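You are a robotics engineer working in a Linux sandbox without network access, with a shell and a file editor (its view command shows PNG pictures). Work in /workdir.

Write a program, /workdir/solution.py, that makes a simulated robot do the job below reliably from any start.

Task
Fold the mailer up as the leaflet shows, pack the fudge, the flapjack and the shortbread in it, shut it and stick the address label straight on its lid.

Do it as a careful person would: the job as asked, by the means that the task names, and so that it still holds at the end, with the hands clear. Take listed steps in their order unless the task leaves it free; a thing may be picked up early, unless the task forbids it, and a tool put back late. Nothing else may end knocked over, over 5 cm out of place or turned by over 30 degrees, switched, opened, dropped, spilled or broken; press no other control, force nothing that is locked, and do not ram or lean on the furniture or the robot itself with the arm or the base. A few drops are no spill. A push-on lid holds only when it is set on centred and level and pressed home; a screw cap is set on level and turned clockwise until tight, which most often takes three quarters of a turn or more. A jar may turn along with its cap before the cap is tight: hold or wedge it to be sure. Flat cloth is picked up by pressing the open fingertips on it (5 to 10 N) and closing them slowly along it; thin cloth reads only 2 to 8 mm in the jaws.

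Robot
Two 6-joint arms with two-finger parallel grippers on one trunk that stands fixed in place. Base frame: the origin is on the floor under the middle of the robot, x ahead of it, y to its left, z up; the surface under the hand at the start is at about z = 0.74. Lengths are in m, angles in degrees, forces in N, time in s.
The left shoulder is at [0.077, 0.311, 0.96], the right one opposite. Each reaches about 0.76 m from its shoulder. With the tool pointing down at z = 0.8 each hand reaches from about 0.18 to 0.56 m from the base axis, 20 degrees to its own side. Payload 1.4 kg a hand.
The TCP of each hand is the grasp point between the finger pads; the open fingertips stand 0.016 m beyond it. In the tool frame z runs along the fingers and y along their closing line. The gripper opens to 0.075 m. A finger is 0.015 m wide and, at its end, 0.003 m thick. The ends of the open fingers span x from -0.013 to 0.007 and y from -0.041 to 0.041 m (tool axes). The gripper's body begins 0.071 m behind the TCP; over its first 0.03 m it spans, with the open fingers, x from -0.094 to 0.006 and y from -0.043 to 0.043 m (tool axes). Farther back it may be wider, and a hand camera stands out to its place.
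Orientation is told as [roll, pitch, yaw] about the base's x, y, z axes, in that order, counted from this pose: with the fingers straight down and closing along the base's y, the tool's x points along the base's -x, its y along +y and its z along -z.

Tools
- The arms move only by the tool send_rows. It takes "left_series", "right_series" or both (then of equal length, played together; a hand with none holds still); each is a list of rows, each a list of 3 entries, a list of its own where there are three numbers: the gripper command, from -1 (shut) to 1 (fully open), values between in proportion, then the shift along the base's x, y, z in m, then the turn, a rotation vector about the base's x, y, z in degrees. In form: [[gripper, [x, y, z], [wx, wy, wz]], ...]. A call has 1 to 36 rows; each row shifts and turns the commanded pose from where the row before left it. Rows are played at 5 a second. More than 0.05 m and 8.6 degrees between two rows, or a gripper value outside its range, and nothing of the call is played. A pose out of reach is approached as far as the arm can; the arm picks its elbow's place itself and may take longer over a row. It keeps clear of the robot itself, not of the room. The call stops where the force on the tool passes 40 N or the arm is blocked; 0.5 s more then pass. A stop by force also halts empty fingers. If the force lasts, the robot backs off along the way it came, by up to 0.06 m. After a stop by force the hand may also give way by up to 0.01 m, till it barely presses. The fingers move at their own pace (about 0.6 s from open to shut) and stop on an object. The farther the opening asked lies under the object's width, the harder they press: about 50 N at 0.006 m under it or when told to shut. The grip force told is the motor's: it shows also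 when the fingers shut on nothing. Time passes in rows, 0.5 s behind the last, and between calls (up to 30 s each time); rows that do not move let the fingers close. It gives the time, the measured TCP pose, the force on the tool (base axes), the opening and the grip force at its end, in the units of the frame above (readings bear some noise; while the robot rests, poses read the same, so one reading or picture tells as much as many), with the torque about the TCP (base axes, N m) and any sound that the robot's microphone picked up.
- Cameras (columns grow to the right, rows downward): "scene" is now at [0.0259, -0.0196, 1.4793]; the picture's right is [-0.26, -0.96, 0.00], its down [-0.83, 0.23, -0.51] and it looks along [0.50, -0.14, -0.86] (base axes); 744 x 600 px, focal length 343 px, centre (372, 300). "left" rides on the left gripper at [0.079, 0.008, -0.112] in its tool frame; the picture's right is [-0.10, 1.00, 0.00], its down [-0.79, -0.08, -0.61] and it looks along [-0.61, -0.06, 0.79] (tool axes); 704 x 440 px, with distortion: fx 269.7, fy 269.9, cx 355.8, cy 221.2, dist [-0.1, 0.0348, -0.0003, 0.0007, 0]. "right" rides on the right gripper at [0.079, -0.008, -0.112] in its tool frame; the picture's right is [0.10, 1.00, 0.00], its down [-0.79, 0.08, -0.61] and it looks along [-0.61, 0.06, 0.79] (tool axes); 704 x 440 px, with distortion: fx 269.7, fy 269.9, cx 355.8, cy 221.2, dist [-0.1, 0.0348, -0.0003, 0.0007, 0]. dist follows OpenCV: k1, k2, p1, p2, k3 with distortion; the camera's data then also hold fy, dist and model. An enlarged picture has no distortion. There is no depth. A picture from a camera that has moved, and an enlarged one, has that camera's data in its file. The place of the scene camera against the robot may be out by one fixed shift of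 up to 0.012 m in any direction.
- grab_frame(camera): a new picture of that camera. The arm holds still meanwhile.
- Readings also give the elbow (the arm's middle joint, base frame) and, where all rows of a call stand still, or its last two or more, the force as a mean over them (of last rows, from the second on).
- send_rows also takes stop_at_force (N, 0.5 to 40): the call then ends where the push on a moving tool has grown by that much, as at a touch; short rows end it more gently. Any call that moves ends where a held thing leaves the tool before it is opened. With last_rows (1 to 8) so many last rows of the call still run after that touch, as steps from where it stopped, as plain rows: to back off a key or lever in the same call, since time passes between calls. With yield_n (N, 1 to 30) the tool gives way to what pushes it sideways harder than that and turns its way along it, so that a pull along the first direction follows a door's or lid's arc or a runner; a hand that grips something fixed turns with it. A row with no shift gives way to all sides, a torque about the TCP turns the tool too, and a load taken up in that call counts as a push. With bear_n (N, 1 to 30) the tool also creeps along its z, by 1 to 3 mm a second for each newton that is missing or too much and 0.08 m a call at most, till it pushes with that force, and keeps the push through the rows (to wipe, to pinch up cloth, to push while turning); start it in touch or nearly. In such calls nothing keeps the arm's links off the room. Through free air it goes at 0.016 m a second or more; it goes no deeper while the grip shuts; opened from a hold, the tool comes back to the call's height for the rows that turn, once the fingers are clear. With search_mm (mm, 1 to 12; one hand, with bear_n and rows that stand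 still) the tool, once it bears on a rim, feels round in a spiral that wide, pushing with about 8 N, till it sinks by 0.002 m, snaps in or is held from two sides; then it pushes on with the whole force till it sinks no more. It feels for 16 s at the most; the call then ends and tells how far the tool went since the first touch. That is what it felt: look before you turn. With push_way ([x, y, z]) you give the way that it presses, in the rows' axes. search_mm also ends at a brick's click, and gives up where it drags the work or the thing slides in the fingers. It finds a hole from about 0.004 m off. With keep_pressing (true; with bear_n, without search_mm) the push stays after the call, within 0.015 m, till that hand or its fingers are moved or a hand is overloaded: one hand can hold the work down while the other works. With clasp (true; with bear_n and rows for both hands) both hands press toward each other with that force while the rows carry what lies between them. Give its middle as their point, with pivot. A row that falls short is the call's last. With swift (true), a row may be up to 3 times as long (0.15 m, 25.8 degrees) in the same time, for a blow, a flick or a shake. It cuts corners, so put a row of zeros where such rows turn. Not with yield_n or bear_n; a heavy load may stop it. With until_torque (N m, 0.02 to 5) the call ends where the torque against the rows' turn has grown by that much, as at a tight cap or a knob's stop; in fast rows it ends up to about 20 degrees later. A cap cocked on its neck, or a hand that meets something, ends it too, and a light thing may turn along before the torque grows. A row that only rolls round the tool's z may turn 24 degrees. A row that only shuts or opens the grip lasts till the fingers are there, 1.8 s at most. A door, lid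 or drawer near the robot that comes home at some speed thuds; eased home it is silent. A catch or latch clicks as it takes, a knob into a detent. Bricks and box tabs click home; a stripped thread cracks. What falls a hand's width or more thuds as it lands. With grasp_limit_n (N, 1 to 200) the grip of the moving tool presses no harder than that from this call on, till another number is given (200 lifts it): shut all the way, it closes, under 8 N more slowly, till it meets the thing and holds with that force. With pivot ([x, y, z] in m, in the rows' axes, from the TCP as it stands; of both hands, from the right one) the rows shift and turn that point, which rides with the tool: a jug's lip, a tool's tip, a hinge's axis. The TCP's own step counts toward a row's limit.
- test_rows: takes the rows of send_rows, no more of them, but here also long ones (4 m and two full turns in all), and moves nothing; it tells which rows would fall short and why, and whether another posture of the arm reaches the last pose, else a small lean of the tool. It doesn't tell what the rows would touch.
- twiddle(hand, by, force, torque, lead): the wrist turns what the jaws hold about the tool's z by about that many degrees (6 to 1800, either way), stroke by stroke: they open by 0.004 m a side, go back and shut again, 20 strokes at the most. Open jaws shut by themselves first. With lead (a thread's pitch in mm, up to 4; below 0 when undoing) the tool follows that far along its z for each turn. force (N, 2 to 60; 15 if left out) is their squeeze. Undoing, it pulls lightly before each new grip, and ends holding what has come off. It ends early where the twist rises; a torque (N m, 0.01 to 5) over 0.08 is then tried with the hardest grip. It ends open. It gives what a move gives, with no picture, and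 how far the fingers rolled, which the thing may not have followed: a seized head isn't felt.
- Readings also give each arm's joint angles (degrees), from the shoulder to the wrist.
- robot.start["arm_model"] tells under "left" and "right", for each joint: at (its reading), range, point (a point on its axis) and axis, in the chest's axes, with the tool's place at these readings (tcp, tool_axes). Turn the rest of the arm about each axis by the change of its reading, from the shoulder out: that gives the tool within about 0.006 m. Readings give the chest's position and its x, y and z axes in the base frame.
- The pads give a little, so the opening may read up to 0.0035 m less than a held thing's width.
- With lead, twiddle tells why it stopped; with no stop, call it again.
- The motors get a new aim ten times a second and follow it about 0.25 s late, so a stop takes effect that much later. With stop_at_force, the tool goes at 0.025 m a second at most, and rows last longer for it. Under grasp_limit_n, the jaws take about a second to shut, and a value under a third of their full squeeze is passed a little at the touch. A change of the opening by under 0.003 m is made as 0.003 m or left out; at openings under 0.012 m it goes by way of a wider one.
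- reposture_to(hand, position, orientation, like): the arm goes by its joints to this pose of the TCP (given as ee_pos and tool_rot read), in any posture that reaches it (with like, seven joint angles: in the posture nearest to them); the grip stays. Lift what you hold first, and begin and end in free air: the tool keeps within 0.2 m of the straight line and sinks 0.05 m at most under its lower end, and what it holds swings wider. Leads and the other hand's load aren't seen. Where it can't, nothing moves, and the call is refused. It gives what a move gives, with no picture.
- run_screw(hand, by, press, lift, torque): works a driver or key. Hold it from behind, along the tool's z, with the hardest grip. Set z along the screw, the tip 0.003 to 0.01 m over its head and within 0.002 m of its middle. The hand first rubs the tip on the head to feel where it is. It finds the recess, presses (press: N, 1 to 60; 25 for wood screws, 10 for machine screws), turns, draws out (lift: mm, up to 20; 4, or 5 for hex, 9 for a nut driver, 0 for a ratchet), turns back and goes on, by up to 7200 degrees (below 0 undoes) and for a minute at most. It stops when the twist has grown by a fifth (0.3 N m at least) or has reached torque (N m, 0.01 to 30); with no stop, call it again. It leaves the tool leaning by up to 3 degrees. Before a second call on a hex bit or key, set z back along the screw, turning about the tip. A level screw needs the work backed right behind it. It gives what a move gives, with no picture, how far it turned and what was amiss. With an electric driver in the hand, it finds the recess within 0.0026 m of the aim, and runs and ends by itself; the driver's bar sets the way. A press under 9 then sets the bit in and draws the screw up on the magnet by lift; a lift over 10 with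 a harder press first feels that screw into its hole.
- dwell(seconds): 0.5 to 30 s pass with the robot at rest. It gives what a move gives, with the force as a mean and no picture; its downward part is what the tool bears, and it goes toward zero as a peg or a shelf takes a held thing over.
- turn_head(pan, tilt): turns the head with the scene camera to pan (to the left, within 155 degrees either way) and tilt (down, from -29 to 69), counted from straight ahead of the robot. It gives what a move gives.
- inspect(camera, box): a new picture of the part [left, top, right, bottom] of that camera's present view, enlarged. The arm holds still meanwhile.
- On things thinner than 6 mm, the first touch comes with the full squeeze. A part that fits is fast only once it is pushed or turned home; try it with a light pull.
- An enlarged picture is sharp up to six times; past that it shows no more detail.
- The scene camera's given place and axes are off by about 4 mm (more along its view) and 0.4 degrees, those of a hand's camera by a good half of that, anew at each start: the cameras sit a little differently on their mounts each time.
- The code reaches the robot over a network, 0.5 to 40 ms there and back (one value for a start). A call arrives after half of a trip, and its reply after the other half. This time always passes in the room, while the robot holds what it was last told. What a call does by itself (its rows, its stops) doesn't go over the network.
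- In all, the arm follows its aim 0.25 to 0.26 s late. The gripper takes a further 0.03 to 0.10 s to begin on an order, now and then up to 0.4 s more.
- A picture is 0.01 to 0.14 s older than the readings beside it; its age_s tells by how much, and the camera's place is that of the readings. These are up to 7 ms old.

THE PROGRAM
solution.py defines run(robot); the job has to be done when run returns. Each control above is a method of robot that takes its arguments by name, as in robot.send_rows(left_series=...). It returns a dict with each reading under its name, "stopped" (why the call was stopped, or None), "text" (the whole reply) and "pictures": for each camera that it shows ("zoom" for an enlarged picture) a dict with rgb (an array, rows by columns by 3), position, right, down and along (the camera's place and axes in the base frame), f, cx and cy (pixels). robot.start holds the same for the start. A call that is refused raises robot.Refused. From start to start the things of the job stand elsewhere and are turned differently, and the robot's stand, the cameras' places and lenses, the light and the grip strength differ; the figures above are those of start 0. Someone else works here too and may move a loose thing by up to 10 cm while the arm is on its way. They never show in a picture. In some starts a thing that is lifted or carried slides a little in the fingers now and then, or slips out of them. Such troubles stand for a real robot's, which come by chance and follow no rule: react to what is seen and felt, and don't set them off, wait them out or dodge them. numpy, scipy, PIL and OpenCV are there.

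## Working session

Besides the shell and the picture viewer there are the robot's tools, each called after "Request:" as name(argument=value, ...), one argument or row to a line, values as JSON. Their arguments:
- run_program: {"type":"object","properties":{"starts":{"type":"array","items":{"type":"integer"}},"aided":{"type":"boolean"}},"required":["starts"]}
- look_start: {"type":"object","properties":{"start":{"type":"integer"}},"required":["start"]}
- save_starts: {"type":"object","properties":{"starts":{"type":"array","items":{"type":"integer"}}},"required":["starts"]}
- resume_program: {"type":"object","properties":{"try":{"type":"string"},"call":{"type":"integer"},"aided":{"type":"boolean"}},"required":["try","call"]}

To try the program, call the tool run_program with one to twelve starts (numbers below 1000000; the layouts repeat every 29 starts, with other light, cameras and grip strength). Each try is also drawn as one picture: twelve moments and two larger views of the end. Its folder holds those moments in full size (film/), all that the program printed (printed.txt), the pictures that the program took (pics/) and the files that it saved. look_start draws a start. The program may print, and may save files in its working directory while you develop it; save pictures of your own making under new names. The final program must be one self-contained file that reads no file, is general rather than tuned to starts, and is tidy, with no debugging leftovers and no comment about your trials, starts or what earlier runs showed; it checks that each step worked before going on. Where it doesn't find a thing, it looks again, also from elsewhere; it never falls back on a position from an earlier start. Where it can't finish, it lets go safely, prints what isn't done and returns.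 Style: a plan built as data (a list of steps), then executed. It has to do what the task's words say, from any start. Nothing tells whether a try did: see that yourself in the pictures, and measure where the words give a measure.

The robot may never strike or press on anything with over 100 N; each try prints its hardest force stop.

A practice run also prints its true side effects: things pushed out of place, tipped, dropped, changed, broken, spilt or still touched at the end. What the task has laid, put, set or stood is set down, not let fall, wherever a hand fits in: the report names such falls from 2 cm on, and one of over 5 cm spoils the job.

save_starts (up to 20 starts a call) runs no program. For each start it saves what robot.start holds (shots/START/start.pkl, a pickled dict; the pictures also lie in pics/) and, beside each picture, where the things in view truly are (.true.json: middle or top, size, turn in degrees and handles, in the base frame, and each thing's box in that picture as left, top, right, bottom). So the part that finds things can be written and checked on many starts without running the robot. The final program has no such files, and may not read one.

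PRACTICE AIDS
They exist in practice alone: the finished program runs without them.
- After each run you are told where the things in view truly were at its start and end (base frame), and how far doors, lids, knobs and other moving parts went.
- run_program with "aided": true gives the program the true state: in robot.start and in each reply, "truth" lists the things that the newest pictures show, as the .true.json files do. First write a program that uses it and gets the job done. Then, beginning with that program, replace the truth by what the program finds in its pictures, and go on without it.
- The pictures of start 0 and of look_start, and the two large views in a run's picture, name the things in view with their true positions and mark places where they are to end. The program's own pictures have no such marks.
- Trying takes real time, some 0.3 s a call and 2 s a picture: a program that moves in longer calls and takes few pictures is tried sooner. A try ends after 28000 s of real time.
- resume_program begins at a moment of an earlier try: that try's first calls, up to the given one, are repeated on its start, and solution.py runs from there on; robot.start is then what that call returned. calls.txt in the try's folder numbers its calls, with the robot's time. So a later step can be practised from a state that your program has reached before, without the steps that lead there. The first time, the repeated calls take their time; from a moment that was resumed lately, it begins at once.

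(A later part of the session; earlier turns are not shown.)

Request:
run_program(
  starts=[15,16,17,18],
  aided=true,
)

```text
start 15: the program ran to its end; ended at 839 s after 483 calls; force stops 1, the hardest at 40 N; side effects: none; picture: runs/099_start15/film.png
truly, at the start (base frame, m): mailer middle [0.335, -0.14, 0.741], turned -68.0 degrees; fudge middle [0.307, 0.24, 0.756], turned -99.0 degrees; mailer inside top [0.339, -0.138, 0.743], turned -68.0 degrees; flapjack middle [0.394, 0.231, 0.756], turned -96.0 degrees; shortbread middle [0.48, 0.221, 0.756], turned -93.0 degrees; address label middle [0.329, -0.49, 0.815], turned -80.0 degrees; mailer left inner wall middle [0.257, 0.053, 0.741], turned to 0.0 degrees (shut 90.0, open 0.0); mailer left wall top middle [0.271, 0.019, 0.741], turned to 0.0 degrees (shut 90.0, open 0.0); mailer left back ear middle [0.377, 0.01, 0.741], turned to 0.0 degrees (shut 90.0, open 0.0); mailer left outer wall middle [0.286, -0.016, 0.741], turned to 0.0 degrees (shut 90.0, open 0.0); home bakes board middle [0.394, 0.231, 0.744], turned -96.0 degrees; mailer left lid wing middle [0.47, 0.037, 0.741], turned to 0.0 degrees (shut 90.0, open 0.0); mailer front wall middle [0.247, -0.175, 0.741], turned to 0.0 degrees (shut 90.0, open 0.0); mailer left front ear middle [0.202, -0.061, 0.741], turned to -0.0 degrees (shut 90.0, open 0.0); mailer right front ear middle [0.294, -0.289, 0.741], turned to -0.0 degrees (shut 90.0, open 0.0); mailer back wall middle [0.425, -0.103, 0.741], turned to -0.0 degrees (shut 90.0, open 0.0)
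truly, at the end (base frame, m): mailer middle [0.466, -0.037, 0.741], turned -79.0 degrees; mailer inside top [0.47, -0.036, 0.743], turned -79.0 degrees; flapjack middle [0.463, 0.018, 0.751], turned 7.0 degrees; shortbread middle [0.47, -0.037, 0.751], turned 12.0 degrees; address label middle [0.329, -0.49, 0.815], turned -80.0 degrees; label feeder middle [0.367, -0.483, 0.777], turned -80.0 degrees; orange t-shirt middle [0.321, 0.461, 0.751], its own corners (two of the hem, then the upper outer ends) [[0.44, 0.485, 0.753], [0.438, 0.42, 0.749], [0.352, 0.391, 0.749], [0.353, 0.534, 0.751]], the middle of its top edge [0.446, 0.464, 0.748], 27% lying open; home bakes board middle [0.394, 0.231, 0.744], turned -96.0 degrees; mailer right wall top middle [0.485, -0.13, 0.811], turned to 81.3 degrees (shut 90.0, open 0.0); mailer right lid wing middle [0.478, -0.123, 0.804], turned to 88.8 degrees (shut 90.0, open 0.0); mailer tuck flap middle [0.387, -0.053, 0.833], turned to 45.5 degrees (shut 90.0, open 0.0); mailer right outer wall middle [0.486, -0.133, 0.776], turned to 89.7 degrees (shut 90.0, open 0.0); mailer right inner wall middle [0.484, -0.126, 0.778], turned to 98.0 degrees (shut 90.0, open 0.0); mailer left wall top middle [0.447, 0.057, 0.811], turned to 87.5 degrees (shut 90.0, open 0.0); mailer left lid wing middle [0.444, 0.048, 0.804], turned to 88.2 degrees (shut 90.0, open 0.0); mailer left front ear middle [0.415, 0.05, 0.774], turned to 89.6 degrees (shut 90.0, open 0.0)
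truly, parts that move: mailer left inner wall turns from 90 (shut) to 0 (open) degrees: 0 at the start, 0 to 110.4 on the way, 92.8 at the end; mailer left wall top turns from 90 (shut) to 0 (open) degrees: 0 at the start, 0 to 98.8 on the way, 87.5 at the end; mailer left back ear turns from 90 (shut) to 0 (open) degrees: 0 at the start, -49.3 to 141.3 on the way, 89.6 at the end; mailer left outer wall turns from 90 (shut) to 0 (open) degrees: 0 at the start, -1.8 to 90.3 on the way, 89.8 at the end; mailer left lid wing turns from 90 (shut) to 0 (open) degrees: 0 at the start, 0 to 91.7 on the way, 88.2 at the end; mailer front wall turns from 90 (shut) to 0 (open) degrees: 0 at the start, -37.8 to 91.7 on the way, 91.1 at the end; mailer left front ear turns from 90 (shut) to 0 (open) degrees: -0 at the start, -0.1 to 138.9 on the way, 89.6 at the end; mailer right front ear turns from 90 (shut) to 0 (open) degrees: -0 at the start, -0.2 to 144 on the way, 89.6 at the end
Trying to draw the mailer near: the arm was stopped: stopped in row 14 (right hand): the force on the tool passed its limit at 40 N (the readings are from after the stop); the commanded pose is now the measured one.
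Trying to tuck in the flap and shut the lid: the lid has not stayed shut.
Trying to tuck in the flap and shut the lid: the lid has not stayed shut.
Trying to tuck in the flap and shut the lid: the lid has not stayed shut.

start 16: the program ran to its end; ended at 610 s after 353 calls; force stops 0; side effects: none; picture: runs/099_start16/film.png
truly, at the start (base frame, m): mailer middle [0.325, 0.014, 0.741], turned -120.0 degrees; fudge middle [0.275, 0.421, 0.756], turned -94.0 degrees; mailer inside top [0.329, 0.012, 0.743], turned -120.0 degrees; flapjack middle [0.362, 0.419, 0.756], turned -91.0 degrees; shortbread middle [0.449, 0.417, 0.756], turned -88.0 degrees; address label middle [0.327, -0.28, 0.815], turned -55.0 degrees; label feeder middle [0.358, -0.258, 0.777], turned -55.0 degrees; mailer left front ear middle [0.305, 0.167, 0.741], turned to -0.0 degrees (shut 90.0, open 0.0); mailer left inner wall middle [0.43, 0.194, 0.741], turned to 0.0 degrees (shut 90.0, open 0.0); mailer left wall top middle [0.411, 0.161, 0.741], turned to 0.0 degrees (shut 90.0, open 0.0); mailer left outer wall middle [0.392, 0.129, 0.741], turned to 0.0 degrees (shut 90.0, open 0.0); home bakes board middle [0.362, 0.419, 0.744], turned -91.0 degrees; mailer front wall middle [0.243, 0.061, 0.741], turned to 0.0 degrees (shut 90.0, open 0.0); mailer right inner wall middle [0.221, -0.167, 0.741], turned to 0.0 degrees (shut 90.0, open 0.0); mailer right lid wing middle [0.434, -0.18, 0.741], turned to 0.0 degrees (shut 90.0, open 0.0); mailer right back ear middle [0.346, -0.14, 0.741], turned to 0.0 degrees (shut 90.0, open 0.0)
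truly, at the end (base frame, m): mailer middle [0.382, 0.045, 0.741], turned -90.0 degrees; fudge middle [0.384, 0.008, 0.751], turned 180.0 degrees; mailer inside top [0.386, 0.045, 0.743], turned -90.0 degrees; flapjack middle [0.362, 0.419, 0.756], turned -91.0 degrees; shortbread middle [0.449, 0.417, 0.756], turned -88.0 degrees; address label middle [0.327, -0.28, 0.815], turned -55.0 degrees; label feeder middle [0.358, -0.258, 0.777], turned -55.0 degrees; home bakes board middle [0.362, 0.419, 0.744], turned -91.0 degrees; mailer left lid wing middle [0.445, 0.158, 0.871], turned to 0.8 degrees (shut 90.0, open 0.0); mailer left wall top middle [0.382, 0.14, 0.811], turned to 81.3 degrees (shut 90.0, open 0.0); mailer left outer wall middle [0.382, 0.144, 0.776], turned to 89.7 degrees (shut 90.0, open 0.0); mailer left inner wall middle [0.382, 0.136, 0.778], turned to 98.0 degrees (shut 90.0, open 0.0); orange t-shirt middle [0.271, 0.611, 0.751], its own corners (two of the hem, then the upper outer ends) [[0.39, 0.635, 0.753], [0.388, 0.57, 0.749], [0.302, 0.541, 0.749], [0.303, 0.684, 0.751]], the middle of its top edge [0.396, 0.614, 0.748], 27% lying open; mailer right lid wing middle [0.447, -0.067, 0.871], turned to 0.8 degrees (shut 90.0, open 0.0); mailer right wall top middle [0.383, -0.05, 0.811], turned to 82.0 degrees (shut 90.0, open 0.0); mailer tuck flap middle [0.448, 0.045, 0.961], turned to -0.2 degrees (shut 90.0, open 0.0)
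truly, parts that move: mailer left front ear turns from 90 (shut) to 0 (open) degrees: -0 at the start, -0 to 139.7 on the way, 89.6 at the end; mailer left inner wall turns from 90 (shut) to 0 (open) degrees: 0 at the start, 0 to 110.7 on the way, 98 at the end; mailer left wall top turns from 90 (shut) to 0 (open) degrees: 0 at the start, 0 to 99.1 on the way, 81.3 at the end; mailer left outer wall turns from 90 (shut) to 0 (open) degrees: 0 at the start, -2.2 to 90.3 on the way, 89.7 at the end; mailer front wall turns from 90 (shut) to 0 (open) degrees: 0 at the start, -37.4 to 96.2 on the way, 89.6 at the end; mailer right inner wall turns from 90 (shut) to 0 (open) degrees: 0 at the start, -0.2 to 109.5 on the way, 97.4 at the end; mailer right lid wing turns from 90 (shut) to 0 (open) degrees: 0 at the start, 0 to 1.1 on the way, 0.8 at the end; mailer right back ear turns from 90 (shut) to 0 (open) degrees: 0 at the start, -24.6 to 141.1 on the way, 89.6 at the end
Trying to pack the flapjack: the hand has not got over the flapjack.
Trying to pack the flapjack: the hand has not got over the flapjack.
Trying to pack the flapjack: the hand has not got over the flapjack.

start 17: the program ran to its end; ended at 708 s after 418 calls; force stops 0; side effects: none; picture: runs/099_start17/film.png
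truly, at the start (base frame, m): mailer middle [0.357, 0.038, 0.741], turned -105.0 degrees; fudge middle [0.573, 0.343, 0.756], turned 74.0 degrees; mailer inside top [0.361, 0.037, 0.743], turned -105.0 degrees; flapjack middle [0.488, 0.363, 0.756], turned 77.0 degrees; shortbread middle [0.403, 0.382, 0.756], turned 80.0 degrees; address label middle [0.39, -0.333, 0.815], turned -91.0 degrees; label feeder middle [0.428, -0.334, 0.777], turned -91.0 degrees; mailer left front ear middle [0.298, 0.181, 0.741], turned to -0.0 degrees (shut 90.0, open 0.0); mailer left inner wall middle [0.412, 0.239, 0.741], turned to 0.0 degrees (shut 90.0, open 0.0); mailer left wall top middle [0.402, 0.203, 0.741], turned to 0.0 degrees (shut 90.0, open 0.0); mailer left outer wall middle [0.392, 0.166, 0.741], turned to 0.0 degrees (shut 90.0, open 0.0); mailer front wall middle [0.265, 0.063, 0.741], turned to 0.0 degrees (shut 90.0, open 0.0); home bakes board middle [0.488, 0.363, 0.744], turned 77.0 degrees; mailer left back ear middle [0.481, 0.132, 0.741], turned to 0.0 degrees (shut 90.0, open 0.0); mailer right inner wall middle [0.303, -0.163, 0.741], turned to 0.0 degrees (shut 90.0, open 0.0); mailer right wall top middle [0.313, -0.127, 0.741], turned to 0.0 degrees (shut 90.0, open 0.0)
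truly, at the end (base frame, m): mailer middle [0.466, -0.031, 0.741], turned -88.0 degrees; shortbread middle [0.462, -0.031, 0.751], turned 1.0 degrees; address label middle [0.467, -0.054, 0.81], turned -89.0 degrees; label feeder middle [0.428, -0.334, 0.777], turned -91.0 degrees; home bakes board middle [0.488, 0.363, 0.744], turned 77.0 degrees; orange t-shirt middle [0.321, 0.561, 0.751], its own corners (two of the hem, then the upper outer ends) [[0.44, 0.585, 0.753], [0.438, 0.52, 0.749], [0.352, 0.491, 0.749], [0.353, 0.634, 0.751]], the middle of its top edge [0.446, 0.564, 0.748], 27% lying open; mailer right wall top middle [0.469, -0.126, 0.811], turned to 85.0 degrees (shut 90.0, open 0.0); mailer right front ear middle [0.434, -0.127, 0.775], turned to 89.6 degrees (shut 90.0, open 0.0); mailer right outer wall middle [0.469, -0.13, 0.776], turned to 89.7 degrees (shut 90.0, open 0.0); mailer right inner wall middle [0.469, -0.123, 0.777], turned to 95.4 degrees (shut 90.0, open 0.0); mailer right lid wing middle [0.469, -0.119, 0.782], turned to 88.1 degrees (shut 90.0, open 0.0); mailer left wall top middle [0.463, 0.064, 0.811], turned to 82.7 degrees (shut 90.0, open 0.0); mailer left front ear middle [0.429, 0.063, 0.775], turned to 89.5 degrees (shut 90.0, open 0.0); mailer left outer wall middle [0.463, 0.067, 0.776], turned to 89.6 degrees (shut 90.0, open 0.0); mailer left inner wall middle [0.463, 0.06, 0.777], turned to 96.7 degrees (shut 90.0, open 0.0); mailer left lid wing middle [0.464, 0.056, 0.782], turned to 89.1 degrees (shut 90.0, open 0.0)
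truly, parts that move: mailer left front ear turns from 90 (shut) to 0 (open) degrees: -0 at the start, -0 to 140 on the way, 89.5 at the end; mailer left inner wall turns from 90 (shut) to 0 (open) degrees: 0 at the start, 0 to 104.2 on the way, 96.7 at the end; mailer left wall top turns from 90 (shut) to 0 (open) degrees: 0 at the start, 0 to 98.7 on the way, 82.7 at the end; mailer left outer wall turns from 90 (shut) to 0 (open) degrees: 0 at the start, -1.5 to 90.4 on the way, 89.6 at the end; mailer front wall turns from 90 (shut) to 0 (open) degrees: 0 at the start, -35.9 to 91.8 on the way, 89.3 at the end; mailer left back ear turns from 90 (shut) to 0 (open) degrees: 0 at the start, -52.1 to 143.9 on the way, 89.6 at the end; mailer right inner wall turns from 90 (shut) to 0 (open) degrees: 0 at the start, -0.1 to 109.9 on the way, 95.4 at the end; mailer right wall top turns from 90 (shut) to 0 (open) degrees: 0 at the start, -0.1 to 99.7 on the way, 85 at the end
Trying to draw the mailer near: the front wall is not firmly in the jaws.
Trying to draw the mailer near: the front wall is not firmly in the jaws.
The label lies 0.3 degrees off straight.

start 18: the program ran to its end; ended at 719 s after 422 calls; force stops 1, the hardest at 40 N; side effects: none; picture: runs/099_start18/film.png
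truly, at the start (base frame, m): mailer middle [0.356, -0.034, 0.741], turned -85.0 degrees; fudge middle [0.351, 0.298, 0.756], turned -84.0 degrees; mailer inside top [0.36, -0.034, 0.743], turned -85.0 degrees; flapjack middle [0.437, 0.311, 0.756], turned -81.0 degrees; shortbread middle [0.523, 0.324, 0.756], turned -78.0 degrees; address label middle [0.333, -0.431, 0.815], turned -97.0 degrees; mailer front wall middle [0.261, -0.042, 0.741], turned to 0.0 degrees (shut 90.0, open 0.0); orange t-shirt middle [0.321, 0.511, 0.751], its own corners (two of the hem, then the upper outer ends) [[0.44, 0.535, 0.753], [0.438, 0.47, 0.749], [0.352, 0.441, 0.749], [0.353, 0.584, 0.751]], the middle of its top edge [0.446, 0.514, 0.748], 27% lying open; mailer right front ear middle [0.272, -0.164, 0.741], turned to -0.0 degrees (shut 90.0, open 0.0); mailer left front ear middle [0.252, 0.08, 0.741], turned to -0.0 degrees (shut 90.0, open 0.0); mailer right outer wall middle [0.367, -0.167, 0.741], turned to 0.0 degrees (shut 90.0, open 0.0); mailer left outer wall middle [0.345, 0.098, 0.741], turned to 0.0 degrees (shut 90.0, open 0.0); mailer right wall top middle [0.37, -0.205, 0.741], turned to 0.0 degrees (shut 90.0, open 0.0); mailer back wall middle [0.452, -0.027, 0.741], turned to -0.0 degrees (shut 90.0, open 0.0); mailer right inner wall middle [0.373, -0.242, 0.741], turned to 0.0 degrees (shut 90.0, open 0.0); mailer left wall top middle [0.342, 0.136, 0.741], turned to 0.0 degrees (shut 90.0, open 0.0)
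truly, at the end (base frame, m): mailer middle [0.447, -0.022, 0.741], turned -89.0 degrees; shortbread middle [0.448, -0.024, 0.751], turned 2.0 degrees; address label middle [0.447, -0.045, 0.81], turned -88.0 degrees; label feeder middle [0.371, -0.436, 0.777], turned -97.0 degrees; orange t-shirt middle [0.321, 0.511, 0.751], its own corners (two of the hem, then the upper outer ends) [[0.44, 0.535, 0.753], [0.438, 0.47, 0.749], [0.352, 0.441, 0.749], [0.353, 0.584, 0.751]], the middle of its top edge [0.446, 0.514, 0.748], 27% lying open; home bakes board middle [0.437, 0.311, 0.744], turned -81.0 degrees; mailer right wall top middle [0.449, -0.117, 0.811], turned to 84.3 degrees (shut 90.0, open 0.0); mailer right front ear middle [0.415, -0.118, 0.775], turned to 89.6 degrees (shut 90.0, open 0.0); mailer right outer wall middle [0.449, -0.121, 0.776], turned to 89.7 degrees (shut 90.0, open 0.0); mailer right inner wall middle [0.449, -0.114, 0.777], turned to 96.0 degrees (shut 90.0, open 0.0); mailer right lid wing middle [0.45, -0.11, 0.782], turned to 88.1 degrees (shut 90.0, open 0.0); mailer left wall top middle [0.444, 0.073, 0.811], turned to 80.1 degrees (shut 90.0, open 0.0); mailer left front ear middle [0.41, 0.072, 0.775], turned to 89.6 degrees (shut 90.0, open 0.0); mailer left outer wall middle [0.444, 0.076, 0.776], turned to 89.7 degrees (shut 90.0, open 0.0); mailer left inner wall middle [0.444, 0.069, 0.778], turned to 99.3 degrees (shut 90.0, open 0.0); mailer left lid wing middle [0.445, 0.065, 0.782], turned to 89.1 degrees (shut 90.0, open 0.0)
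truly, parts that move: mailer front wall turns from 90 (shut) to 0 (open) degrees: 0 at the start, -40.5 to 91.8 on the way, 89.2 at the end; mailer right front ear turns from 90 (shut) to 0 (open) degrees: -0 at the start, -0 to 145.4 on the way, 89.6 at the end; mailer left front ear turns from 90 (shut) to 0 (open) degrees: -0 at the start, -0 to 140.9 on the way, 89.6 at the end; mailer right outer wall turns from 90 (shut) to 0 (open) degrees: 0 at the start, -2.4 to 90.4 on the way, 89.7 at the end; mailer left outer wall turns from 90 (shut) to 0 (open) degrees: 0 at the start, -2 to 90.3 on the way, 89.7 at the end; mailer right wall top turns from 90 (shut) to 0 (open) degrees: 0 at the start, -0.1 to 99.6 on the way, 84.3 at the end; mailer back wall turns from 90 (shut) to 0 (open) degrees: -0 at the start, -0.2 to 150.7 on the way, 91.1 at the end; mailer right inner wall turns from 90 (shut) to 0 (open) degrees: 0 at the start, -0.2 to 108.1 on the way, 96 at the end
Trying to raise the back wall: the arm was stopped: stopped in row 7 (right hand): the force on the tool passed its limit at 40 N (the readings are from after the stop); the commanded pose is now the measured one.
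The label lies 0.9 degrees off straight.
```

```bash
cd /workdir && wc -l src/*.py && cat e.py && ls | head -80 && cat lz lt
```

```text
  210 src/a_arm.py
  338 src/b_vis.py
  340 src/c_rig.py
  853 src/d_job.py
  110 src/dev.py
 1851 total
TRIES=3
chk.py
d.py
dry.py
e.py
e2.py
fitarm.py
fitbody.py
geo.py
kin.py
lay.py
lay2.py
lf
lg
lg2
lib0.py
lib1.py
lk
lp
lq
lr
lt
lz
mall
mk
mock.py
mont.py
ops.py
pics
pk.py
rect.py
runs
shots
sm
solution.py
spheres.npy
src
src_v1
src_v2
src_v3
src_v4
src_v5
st.py
start0
t1.py
t10.py
t11.py
t12.py
t13.py
t14.py
t15.py
t16.py
t17.py
t18.py
t19.py
t2.py
t20.py
t21.py
t22.py
t23.py
t24.py
t3.py
t4.py
t5.py
t6.py
t7.py
t8.py
t9.py
tail.py
vis.py
vt.py
#!/bin/bash
# lz RUN [awk range]: compact log
awk "${2:-1}" /workdir/runs/$1*/log.txt | grep -av "park\|withdraw\|settle\|stand_aside\|  zoom" | sed -E 's/(fear|bear|outer|top|inner|wing)[LR]=[0-9]+ ?//g; s/\[0\.8[0-9]*, 0\.8[0-9]*\]//; s/LAB\([^)]*\) ?//; s/\]\[[^]]*\] F/] F/g; s/ t0//g; s/(front|back)[=~](8[6-9]|9[0-2]) ?//g; s/array//; s/ +/ /g' | cut -c1-${3:-150}
#!/bin/bash
# lt RUN: the closing steps only
/workdir/lf $1 | awk -v a="== saved ${2:-18}" 'NR==2&&!/cal|fit \(.*\) q/{f=1} index($0,a){f=1} /== saved 19/{print;f=0} f' | sed -E 's/(top|inner)[LR]=[0-9]+ ?//g; s/M\([^)]*\)//; s/\]\[[^]]*\] F/] F/' | cut -c1-130
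```

```bash
cd /workdir && ./lz 099_start16 '/saved 12/,0' 220 | head -60
```

```text
== saved 12 at call 248 448s M(382 45 0|-90) fud(37 2 10|0) 
 inside flapjack 0.00
 find_sweet flapjack (([360.6, 418.7, 756. ]), 89, 0.9)
 find_sweet flapjack (([359.8, 418.7, 756. ]), 89, 0.9)
 find_sweet fudge None
 find_sweet shortbread (([447.6, 416.4, 756. ]), 92, 0.7)
254 457s hover_over_sweet:1354 l [ 0.2 -2.2 -0.4] F[1 0 3] w71.9/0 M(382 45 0|-90) fud(37 2 10|0) 
 find_sweet flapjack None
 find_sweet flapjack (([360.4, 418.6, 756. ]), 88, 1.1)
 find_sweet flapjack (([359.9, 418.8, 756. ]), 88, 0.8)
 find_sweet fudge None
 find_sweet shortbread (([447.7, 416.5, 756. ]), 92, 0.7)
260 467s hover_over_sweet:1354 l [ 0.9 -1.2 1.4] F[0 1 1] w71.9/0 M(382 45 0|-90) fud(37 2 10|0) 
 find_sweet flapjack None
 find_sweet flapjack (([360.8, 418.7, 756. ]), 89, 1.1)
 find_sweet flapjack (([359.8, 418.8, 756. ]), 89, 0.9)
 find_sweet fudge None
 find_sweet shortbread (([447.7, 416.5, 756. ]), 92, 0.7)
266 477s hover_over_sweet:1354 l [ 0.1 -0.2 1.8] F[0 0 0] w72.4/0 M(382 45 0|-90) fud(37 2 10|0) 
 find_sweet flapjack None
 find_sweet flapjack (([360.7, 418.5, 756. ]), 89, 1.0)
 find_sweet flapjack (([359.7, 418.6, 756. ]), 89, 0.9)
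 find_sweet fudge None
 find_sweet shortbread (([447.5, 416.4, 756. ]), 92, 0.7)
272 487s hover_over_sweet:1354 l [-2.5 -1.7 1.1] F[0 0 0] w71.7/0 M(382 45 0|-90) fud(37 2 10|0) 
 find_sweet flapjack None
 find_sweet flapjack (([360.6, 418.6, 756. ]), 89, 1.2)
 find_sweet flapjack (([359.8, 418.6, 756. ]), 89, 0.9)
 find_sweet fudge None
 find_sweet shortbread (([447.6, 416.5, 756. ]), 92, 0.7)
278 497s hover_over_sweet:1354 l [-2.7 -2.2 2.7] F[-1 0 0] w71.9/0 M(382 45 0|-90) fud(37 2 10|0) 
 find_sweet flapjack None
!! step 13 pack the flapjack [('pack', 1398), ('pick', 1365), ('hover_over_sweet', 1361)] Trouble('the hand has not got over the flapjack')
 fit (376.5 42.0|-90.1) q0.70 
 inside flapjack 0.00
 find_sweet flapjack (([360.8, 418.8, 756. ]), 89, 1.0)
 find_sweet flapjack (([359.8, 418.8, 756. ]), 89, 0.9)
 find_sweet fudge None
 find_sweet shortbread (([447.6, 416.6, 756. ]), 92, 0.7)
289 510s hover_over_sweet:1354 l [-0.1 -2.1 -0.7] F[-1 -1 1] w71.9/0 M(382 45 0|-90) fud(37 2 10|0) 
 find_sweet flapjack None
 find_sweet flapjack (([360.8, 418.7, 756. ]), 89, 1.1)
 find_sweet flapjack (([359.8, 418.8, 756. ]), 89, 0.9)
 find_sweet fudge None
 find_sweet shortbread (([447.6, 416.6, 756. ]), 92, 0.7)
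295 520s hover_over_sweet:1354 l [-0.3 0.4 0.9] F[-1 2 0] w71.9/0 M(382 45 0|-90) fud(37 2 10|0) 
 find_sweet flapjack None
 find_sweet flapjack (([360.4, 418.6, 756. ]), 88, 1.1)
 find_sweet flapjack (([359.9, 418.8, 756. ]), 88, 0.8)
 find_sweet fudge None
 find_sweet shortbread (([447.7, 416.6, 756. ]), 92, 0.7)
301 530s hover_over_sweet:1354 l [ 0.1 -1.2 1.4] F[ 0 -2 1] w72.2/0 M(382 45 0|-90) fud(37 2 10|0) 
 find_sweet flapjack None
 find_sweet flapjack (([360.5, 418.6, 756. ]), 88, 0.9)
 find_sweet flapjack (([359.8, 418.8, 756. ]), 89, 0.8)
 find_sweet fudge None
 find_sweet shortbread (([447.7, 416.5, 756. ]), 92, 0.7)
307 540s hover_over_sweet:1354 l [-2.8 -1.8 0.7] F[0 0 2] w71.9/0 M(382 45 0|-90) fud(37 2 10|0) 
 find_sweet flapjack None
 find_sweet flapjack (([360.5, 418.5, 756. ]), 88, 1.1)
```

```bash
cd /workdir && cat src/b_vis.py
```

```text
# ---------------------------------------------------------------- the mailer's shape
CARD = 3.0
TABLE = 740.0
FRONT, BACK = -61.3, 61.3


def mirrored(half):
    return half + [(-x, y) for x, y in reversed(half)]


def blank_panels():
    """name: (parent, hinge point, direction from the hinge outward, outline), all as the blank lies flat."""
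    notch = [(10 * cos(a), -130 + 10 * sin(a)) for a in (0, 30, 60, 80)]
    corner = [(62.3 + 20 * cos(a), 292 + 20 * sin(a)) for a in (0, 30, 60, 90)]
    panels = {
        'base': (None, (0, 0), (0, 1), mirrored([(98.3, -61.3), (98.3, 61.3)])),
        'front': ('base', (0, -61.3), (0, -1), mirrored([(95, -61.3), (95, -130)] + notch)),
        'back': ('base', (0, 61.3), (0, 1), mirrored([(95, 61.3), (95, 131)])),
        'lid': ('back', (0, 131), (0, 1), mirrored([(86.8, 131), (86.8, 249.4)])),
        'flap': ('lid', (0, 249.4), (0, 1), mirrored([(82.3, 249.4)] + corner)),
    }
    ear = [(95, 128.5), (130.6, 124.5), (152.9, 112), (152.9, 67), (149.4, 63.5), (95, 63.5)]
    wing = [(86.8, 242.5), (146.8, 221), (146.8, 183.5), (134, 165), (121.6, 149.3), (106.7, 138), (94.3, 134), (86.8, 134)]
    for side, s in (('R', 1), ('L', -1)):
        for name, parent, x, outline in (
                ('fear', 'front', 95, [(u, -v) for u, v in ear]), ('bear', 'back', 95, ear), ('wing', 'lid', 86.8, wing),
                ('outer', 'base', 98.3, [(98.3, -62.5), (167.3, -62.5), (167.3, 62.5), (98.3, 62.5)]),
                ('top', 'outer' + side, 167.3, [(167.3, -61), (174.2, -61), (174.2, 61), (167.3, 61)]),
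                ('inner', 'top' + side, 174.2, [(174.2, -58.8), (241.5, -55.8), (241.5, 55.8), (174.2, 58.8)])):
            panels[name + side] = (parent, (s * x, 0), (s, 0), [(s * u, v) for u, v in outline])
    return panels


PANELS = blank_panels()
NAMES = list(PANELS)
FLAT = dict.fromkeys(NAMES[1:] + ['z', 'roll', 'pitch'], 0.)
SLOTS = [[(sx * x, sy * y) for x, y in ((89.4, 19.6), (94.3, 19.6), (94.3, 44.9), (89.4, 44.9))] for sx in (1, -1) for sy in (1, -1)]


def panel_masks():
    masks = np.zeros((len(NAMES), 700, 700), np.uint8)
    for mask, name in zip(masks, NAMES):
        cv2.fillPoly(mask, [np.int32((np.array(PANELS[name][3]) + 350) * 16)], 1, shift=4)
    return masks


MASKS = panel_masks()


def edge_samples(step=7.0):
    """Points on the cut edges and creases: panel, place on the flat blank, outward normal, and the crease's child panel (-1: cut)."""
    rows = []
    for k, name in enumerate(NAMES):
        for hole, outline in enumerate([PANELS[name][3]] + (SLOTS if name == 'base' else [])):
            outline = np.array(outline, float)
            sense = np.sign(cv2.contourArea(np.float32(outline), True)) * (-1 if hole else 1)
            for a, b in zip(outline, np.roll(outline, -1, 0)):
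                length = np.linalg.norm(b - a)
                normal = sense * V(b[1] - a[1], a[0] - b[0]) / length
                count = max(1, round(length / step))
                for u in (np.arange(count) + .5) / count:
                    p = a + u * (b - a)
                    x, y = np.int32(np.round(p + normal * 1.5 + 350))
                    joined = [j for j in np.flatnonzero(MASKS[:, y, x]) if j != k and not hole
                              and (PANELS[NAMES[j]][0] == name or PANELS[name][0] == NAMES[j])]
                    rows.append((k, *p, *normal, max(joined[0], k) if joined else -1))
    rows = np.array(rows)
    zero = np.zeros((len(rows), 1))
    return rows[:, 0].astype(int), np.c_[rows[:, 1:3], zero], np.c_[rows[:, 3:5], zero], rows[:, 5].astype(int)


EDGE_PANEL, EDGE_POINT, EDGE_NORMAL, EDGE_CREASE = edge_samples()


def place_panels(box):
    """Rotation and shift of every panel in the base frame. A box is its place, its roll, its pitch on the front crease and its crease angles."""
    turn, pitch = spin(Z, box['yaw']) @ spin(Y, box['roll']), spin(X, box['pitch'])
    Rs, ts = [turn @ pitch], [V(box['x'], box['y'], TABLE + box['z']) + turn @ (Z * CARD / 2 + (Y - pitch @ Y) * FRONT)]
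    for name in NAMES[1:]:
        parent, (hx, hy), (ox, oy), _ = PANELS[name]
        j, hinge, fold = NAMES.index(parent), V(hx, hy, 0), spin((oy, -ox, 0), box[name])
        Rs.append(Rs[j] @ fold)
        ts.append(ts[j] + Rs[j] @ (hinge - fold @ hinge))
    return np.array(Rs), np.array(ts)


def first_hit(Rs, ts, eye, rays):
    """Distance along each ray to the nearest panel, and that panel."""
    e = np.einsum('kji,kj->ki', Rs, eye - ts)[:, None]
    d = np.einsum('kji,nj->kni', Rs, rays)
    far = -e[..., 2] / np.where(abs(d[..., 2]) < 1e-6, 1e-6, d[..., 2])
    xy = np.clip(np.round(e[..., :2] + far[..., None] * d[..., :2] + 350), 0, 699).astype(int)
    far[(far < 0) | (MASKS[np.arange(len(Rs))[:, None], xy[..., 1], xy[..., 0]] == 0)] = np.inf
    return far.min(0), far.argmin(0)


# ---------------------------------------------------------------- pictures
class View:
    """A picture with its camera; lengths in mm."""

    def __init__(self, pic):
        self.eye = np.array(pic['position']) * 1e3
        u, _, w = np.linalg.svd(np.array([pic['right'], pic['down'], pic['along']], float))
        self.R = u @ w
        self.f = V(pic['f'], pic.get('fy') or pic['f'])
        self.centre = V(pic['cx'], pic['cy']) - .5
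        self.dist = pic['dist'] if pic.get('dist') is not None else [0] * 5
        self.rgb = np.asarray(pic['rgb'])
        c = np.log(cv2.GaussianBlur(np.float32(self.rgb), (0, 0), .7) + 6)
        self.light, self.warm = c @ np.float32([.35, .5, .15]), c[..., 0] - c[..., 2]

    def project(self, points, shift=np.zeros(6)):
        d = (points - self.eye - shift[:3]) @ (self.R @ Rw(shift[3:]).T).T
        z = np.maximum(d[..., 2], 1)
        x, y = np.clip(d[..., 0] / z, -5, 5), np.clip(d[..., 1] / z, -5, 5)
        k1, k2, p1, p2, k3 = self.dist
        r2 = x * x + y * y
        s = 1 + r2 * (k1 + r2 * (k2 + r2 * k3))
        return np.stack([x * s + 2 * p1 * x * y + p2 * (r2 + 2 * x * x), y * s + p1 * (r2 + 2 * y * y) + 2 * p2 * x * y], -1) * self.f + self.centre

    def move(self, shift):
        self.eye, self.R = self.eye + shift[:3], self.R @ Rw(shift[3:]).T

    def inside(self, uv, margin=4):
        return (uv > margin).all(-1) & (uv < V(*self.rgb.shape[1::-1]) - margin - 1).all(-1)

    def sample(self, image, uv):
        uv = np.float32(uv).reshape(len(uv), -1, 2)
        return cv2.remap(image, uv[..., 0], uv[..., 1], cv2.INTER_LINEAR, borderMode=cv2.BORDER_REPLICATE)


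def visible_edges(view, box):
    """The edge samples that the view can see: index, place on the panel, and what sort of mark each makes."""
    Rs, ts = place_panels(box)
    R, t = Rs[EDGE_PANEL], ts[EDGE_PANEL]
    p = np.einsum('nij,nj->ni', R, EDGE_POINT) + t
    out = np.einsum('nij,nj->ni', R, EDGE_NORMAL)
    ray = p - view.eye
    far = np.linalg.norm(ray, axis=1)
    ray /= far[:, None]
    across = np.cross(np.cross(R[:, :, 2], out), ray)
    across *= (np.sign((across * out).sum(1)) / np.linalg.norm(across, axis=1).clip(1e-6))[:, None]
    bend = np.array([0] + [abs(box[n]) for n in NAMES[1:]] + [999])[EDGE_CREASE]
    front = np.sign(-(ray * R[:, :, 2]).sum(1))
    lift = np.where(bend == 999, np.sign((across * R[:, :, 2]).sum(1)), front) * CARD / 2
    inner_far, inner = first_hit(Rs, ts, view.eye, ray - across * (2 / far)[:, None])
    outer_far, _ = first_hit(Rs, ts, view.eye, ray + across * (4 / far)[:, None])
    good = (inner == EDGE_PANEL) & np.isfinite(inner_far) & (abs((ray * R[:, :, 2]).sum(1)) > .12) & view.inside(view.project(p))
    good &= (bend > 12) | (EDGE_CREASE == EDGE_PANEL)
    kind = np.where(bend <= 12, 2, np.isfinite(outer_far) * 1)
    return np.flatnonzero(good), (EDGE_POINT + lift[:, None] * Z)[good], across[good], kind[good]


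def edge_evidence(view, uv, normal, kind, reach):
    """How much each place along each sample's normal looks like that sample's edge."""
    steps = np.arange(-reach - 8, reach + 9)
    along = np.c_[-normal[:, 1], normal[:, 0]]
    grid = uv[:, None, None] + steps[:, None] * normal[:, None, None] + V(-3, -1.5, 0, 1.5, 3)[:, None, None] * along[:, None, None]
    light, warm = (view.sample(image, grid).reshape(grid.shape[:3]).mean(1) for image in (view.light, view.warm))

    def mean(profile, a, b):
        return sum(profile[:, 8 + k:len(steps) - 8 + k] for k in range(a, b + 1)) / (b - a + 1)

    def soft(x):
        return x * x / (1 + x * x)

    sharp = abs(mean(light, 1, 2) - mean(light, -2, -1) - .3 * (mean(light, 4, 5) - mean(light, -5, -4)))
    tint = mean(warm, 1, 4) - mean(warm, -4, -1)
    groove = np.minimum(mean(light, 5, 7), mean(light, -7, -5)) - mean(light, -1, 1)
    card = mean(warm, -6, -3)
    usual = np.median(card[:, reach][card[:, reach] > .25]) if (card[:, reach] > .25).any() else .5
    clear = (np.minimum(card, mean(warm, 5, 8)) > usual - .3) & (card < usual + .25)
    score = np.choose(kind[:, None], [.75 * soft(np.maximum(tint, 0) / .09) + .35 * soft(sharp / .08), .8 * soft(sharp / .07), .5 * soft(np.maximum(groove, 0) / .035)])
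    raw = np.choose(kind[:, None], [np.maximum(tint, 0) / .09 + .5 * sharp / .08, sharp / .07, groove])
    peak = np.ones_like(score, bool)
    peak[:, 1:-1] = (raw[:, 1:-1] >= raw[:, :-2]) & (raw[:, 1:-1] >= raw[:, 2:])
    peak[:, [0, -1]] = False
    a, b, c = np.roll(raw, 1, 1), raw, np.roll(raw, -1, 1)
    place = steps[8:-8] + np.clip(.5 * (a - c) / np.minimum(a - 2 * b + c, -1e-9), -.5, .5)
    return score * clear * peak, place, clear[:, reach]


CAMERA = ('ex', 'ey', 'ez', 'wx', 'wy', 'wz')


def fit(view, box, slack, widths=(10, 6, 3, 1.5, 1.2)):
    """Pulls the model onto the picture's edges. slack: how far each free number may be off. Gives the box, the camera's shift, the share of edges found and each number's doubt."""
    keys, sigma = list(slack), V(*slack.values())
    x = np.zeros(len(keys))

    def state(x):
        change = dict(zip(keys, x))
        return {k: v + change.get(k, 0) for k, v in box.items()}, V(*[change.get(k, 0) for k in CAMERA])

    def places(x, index, local):
        moved, shift = state(x)
        Rs, ts = place_panels(moved)
        return np.einsum('nij,nj->ni', Rs[EDGE_PANEL[index]], local) + ts[EDGE_PANEL[index]], shift

    for width in widths:
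        moved, shift = state(x)
        seen = copy.copy(view)
        seen.move(shift)
        index, local, across, kind = visible_edges(seen, moved)
        if len(index) < 10:
            return moved, shift, 0., dict(slack)
        p, _ = places(x, index, local)
        uv = seen.project(p)
        tangent = seen.project(p + np.cross(across, p - seen.eye) / 300) - uv
        normal = np.c_[-tangent[:, 1], tangent[:, 0]] / np.linalg.norm(tangent, axis=1).clip(1e-9)[:, None]
        normal *= np.sign(((seen.project(p + across) - uv) * normal).sum(1))[:, None]
        score, place, clear = edge_evidence(view, uv, normal, kind, int(3 * width) + 2)
        J = np.array([((view.project(*places(x + e * .1, index, local)) - uv) * normal).sum(1) / .1 for e in np.eye(len(x))]).T
        dx = np.zeros(len(x))
        for _ in range(8):
            w = score ** 2 * np.exp(-.5 * ((place - (J @ dx)[:, None]) / width) ** 2)
            total = w.sum(1)
            aim, trust = (w * place).sum(1) / (total + 1e-9), total / (total + .08)
            H = J.T @ (J * trust[:, None]) / (4 * width ** 2) + np.diag(sigma ** -2)
            dx = np.linalg.solve(H, J.T @ (trust * aim) / (4 * width ** 2) - x / sigma ** 2)
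        x += dx
    return (*state(x), trust[clear].sum() / max(clear.sum(), 30), dict(zip(keys, np.sqrt(np.diag(np.linalg.inv(H))))))


def ranked(view, boxes, slack, widths):
    """Each of these boxes fitted, with its share of edges found; the best first."""
    return sorted((fit(view, box, slack, widths)[:3:2] for box in boxes), key=lambda each: -each[1])


def plan_view(view, image, height, step=4):
    """The picture as seen from straight above, at that height: the image, and the base-frame place of each cell."""
    places = np.stack(np.meshgrid(np.arange(60, 900, step), np.arange(-700, 700, step), [height], indexing='ij'), -1)[:, :, 0].astype(float)
    uv = view.project(places)
    return np.where(view.inside(uv, 0), view.sample(image, uv), 0), places


def search_blank(view):
    """The place and turn at which the flat blank best covers the card-coloured part of the table."""
    warm, places = plan_view(view, view.warm, TABLE + CARD)
    wood = np.percentile(warm[(warm > .35) & (abs(places[..., 1]) < 450)], 70)
    card, table = (np.float32(np.exp(-((warm - level) / .12) ** 2)) for level in (wood - .27, wood))
    card, table = (cv2.copyMakeBorder(image, 90, 90, 90, 90, cv2.BORDER_CONSTANT) for image in (card, table))
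    best = -np.inf, None
    for yaw in range(-141, -38, 3):
        shape = np.zeros((181, 181), np.float32)
        for *_, outline in PANELS.values():
            cv2.fillPoly(shape, [np.int32((np.array(outline) @ spin(Z, yaw)[:2, :2].T / 4 + 90)[:, ::-1] * 16)], 1, shift=4)
        rim = cv2.dilate(shape, np.ones((13, 13))) - shape
        score = cv2.matchTemplate(card - table, shape - 1.5 * rim, cv2.TM_CCORR)
        cell = np.unravel_index(score.argmax(), score.shape)
        if score[cell] > best[0]:
            best = score[cell], dict(x=places[cell][0], y=places[cell][1], yaw=float(yaw))
    return best[1]


# ---------------------------------------------------------------- the sweets and the label
SWEET = V(90, 48, 16)
BOARD = 8.0
LABEL = V(90, 60, 0)
FEEDER = V(118, 120, 75)
# For each carton, the mix of log red, green and blue that sets it off from wood, card and white, and by how much.
TINTS = {'fudge': (V(1, -2, 1), .23), 'flapjack': (V(-.7, 1.7, -1), .19), 'shortbread': (V(-1, .7, .3), .37)}
Found = namedtuple('Found', 'middle way misfit')


class Plan:
    """Part of a picture as seen from straight above, at one height."""

    def __init__(self, view, centre, radius, height, step=1.5):
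        steps = np.arange(-radius, radius, step)
        self.view, self.step = view, step
        self.places = np.stack(np.meshgrid(centre[0] + steps, centre[1] + steps, [height], indexing='ij'), -1)[:, :, 0]
        uv = view.project(self.places)
        self.seen = view.inside(uv, 1) & ((self.places - view.eye) @ view.R[2] > 20)
        self.logs = np.log(cv2.GaussianBlur(view.sample(np.float32(view.rgb), uv), (0, 0), 1) + 6)
        self.wood = self.seen & (self.logs @ V(1, 0, -1) > .3)

    def over_wood(self, mix):
        """By how much each cell exceeds the table's wood in that mix of log red, green and blue."""
        return (self.logs - (np.median(self.logs[self.wood], 0) if self.wood.any() else 0)) @ mix

    def blocks(self, mask, size):
        """The patches of the mask that are outlined like a block of that size with its top at this height; the best first."""
        mask = cv2.morphologyEx(cv2.morphologyEx(np.uint8(mask & self.seen), cv2.MORPH_OPEN, np.ones((2, 2))), cv2.MORPH_CLOSE, np.ones((5, 5)))
        directions = np.array([(cos(a), sin(a)) for a in range(0, 360, 10)])
        A, yaws = np.c_[directions, np.ones(len(directions))], np.arange(0, 180, .5)
        reaches = np.array([abs(directions @ spin(Z, yaw)[:2, :2]) @ size[:2] / 2 for yaw in yaws]).T
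        top, eye, found = self.places[0, 0, 2], self.view.eye, []
        for outline in cv2.findContours(mask, cv2.RETR_EXTERNAL, cv2.CHAIN_APPROX_NONE)[0]:
            if .55 < cv2.contourArea(cv2.convexHull(outline)) * self.step ** 2 / size[0] / size[1] < 2.5:
                points = self.places[outline[:, 0, 1], outline[:, 0, 0], :2]
                foot = (eye[:2] - points.mean(0)) * size[2] / (eye[2] - top + size[2])
                rest = ((points @ directions.T).max(0) - np.maximum(directions @ foot, 0))[:, None] - reaches
                x = np.linalg.lstsq(A, rest, rcond=None)[0]
                misfit = np.hypot(np.std(rest - A @ x, 0), (x[2] + 1) / 2)
                k = misfit.argmin()
                found.append(Found(V(x[0, k], x[1, k], top - size[2] / 2), V(cos(yaws[k]), sin(yaws[k]), 0), misfit[k]))
        return sorted((each for each in found if each.misfit < 3.5), key=lambda each: each.misfit)


def find_sweet(view, name, centre, radius, floor):
    plan, (mix, contrast) = Plan(view, centre, radius, floor + SWEET[2]), TINTS[name]
    return next(iter(plan.blocks((plan.over_wood(mix) > contrast) & (plan.logs.max(-1) > np.log(50)), SWEET)), None)


def share_inside(view, name, frame):
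    """How much of that sweet's top shows inside the mailer."""
    plan, (mix, contrast) = Plan(view, frame.origin, 190, TABLE + CARD + SWEET[2]), TINTS[name]
    inside = (abs((plan.places - frame.origin) @ frame.R)[..., :2] < (92, 62)).all(-1)
    return (inside & (plan.over_wood(mix) > contrast) & (plan.logs.max(-1) > np.log(35))).sum() * plan.step ** 2 / SWEET[0] / SWEET[1]


def label_cells(plan):
    """The white label with its print filled in; the feeder's thin bright bar is left out."""
    white = cv2.morphologyEx(np.uint8((plan.over_wood(V(-.5, 0, 1.5)) > .55) & (plan.over_wood(V(1, 0, 0)) > -.3)), cv2.MORPH_CLOSE, np.ones((5, 5)))
    cv2.fillPoly(white, cv2.findContours(white, cv2.RETR_EXTERNAL, cv2.CHAIN_APPROX_NONE)[0], 1)
    return cv2.morphologyEx(white, cv2.MORPH_OPEN, cv2.getStructuringElement(cv2.MORPH_ELLIPSE, (9, 9))) > 0


def find_label(view, centre, radius, height):
    """The label, with its way pointing from the robot."""
    plan = Plan(view, centre, radius, height)
    for found in plan.blocks(label_cells(plan), LABEL):
        return found._replace(way=found.way * np.sign(found.way[0]))


def hanging_label(view, tip, R, droop):
    """For a label that hangs from a fingertip at that slope: how far aside its middle line runs, and by how much it is turned, in the axes R."""
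    view, slope = copy.copy(view), spin(R[:, 0], -droop)
    view.eye, view.R = tip + (view.eye - tip) @ slope, view.R @ slope
    plan = Plan(view, tip, 110, tip[2], 1.2)
    x, y, _ = ((plan.places[label_cells(plan)] - tip) @ R).T
    near = (abs(x) < 60) & (y < 100)
    end = y[near].max() if near.any() else 0
    band = near & (end - 52 < y) & (y < end - 14)
    if .85 < band.sum() * plan.step ** 2 / 38 / LABEL[1] < 1.15:
        lean, aside = np.polyfit(y[band] - end + 68, x[band], 1)
        return aside, -atan(lean, 1)
```

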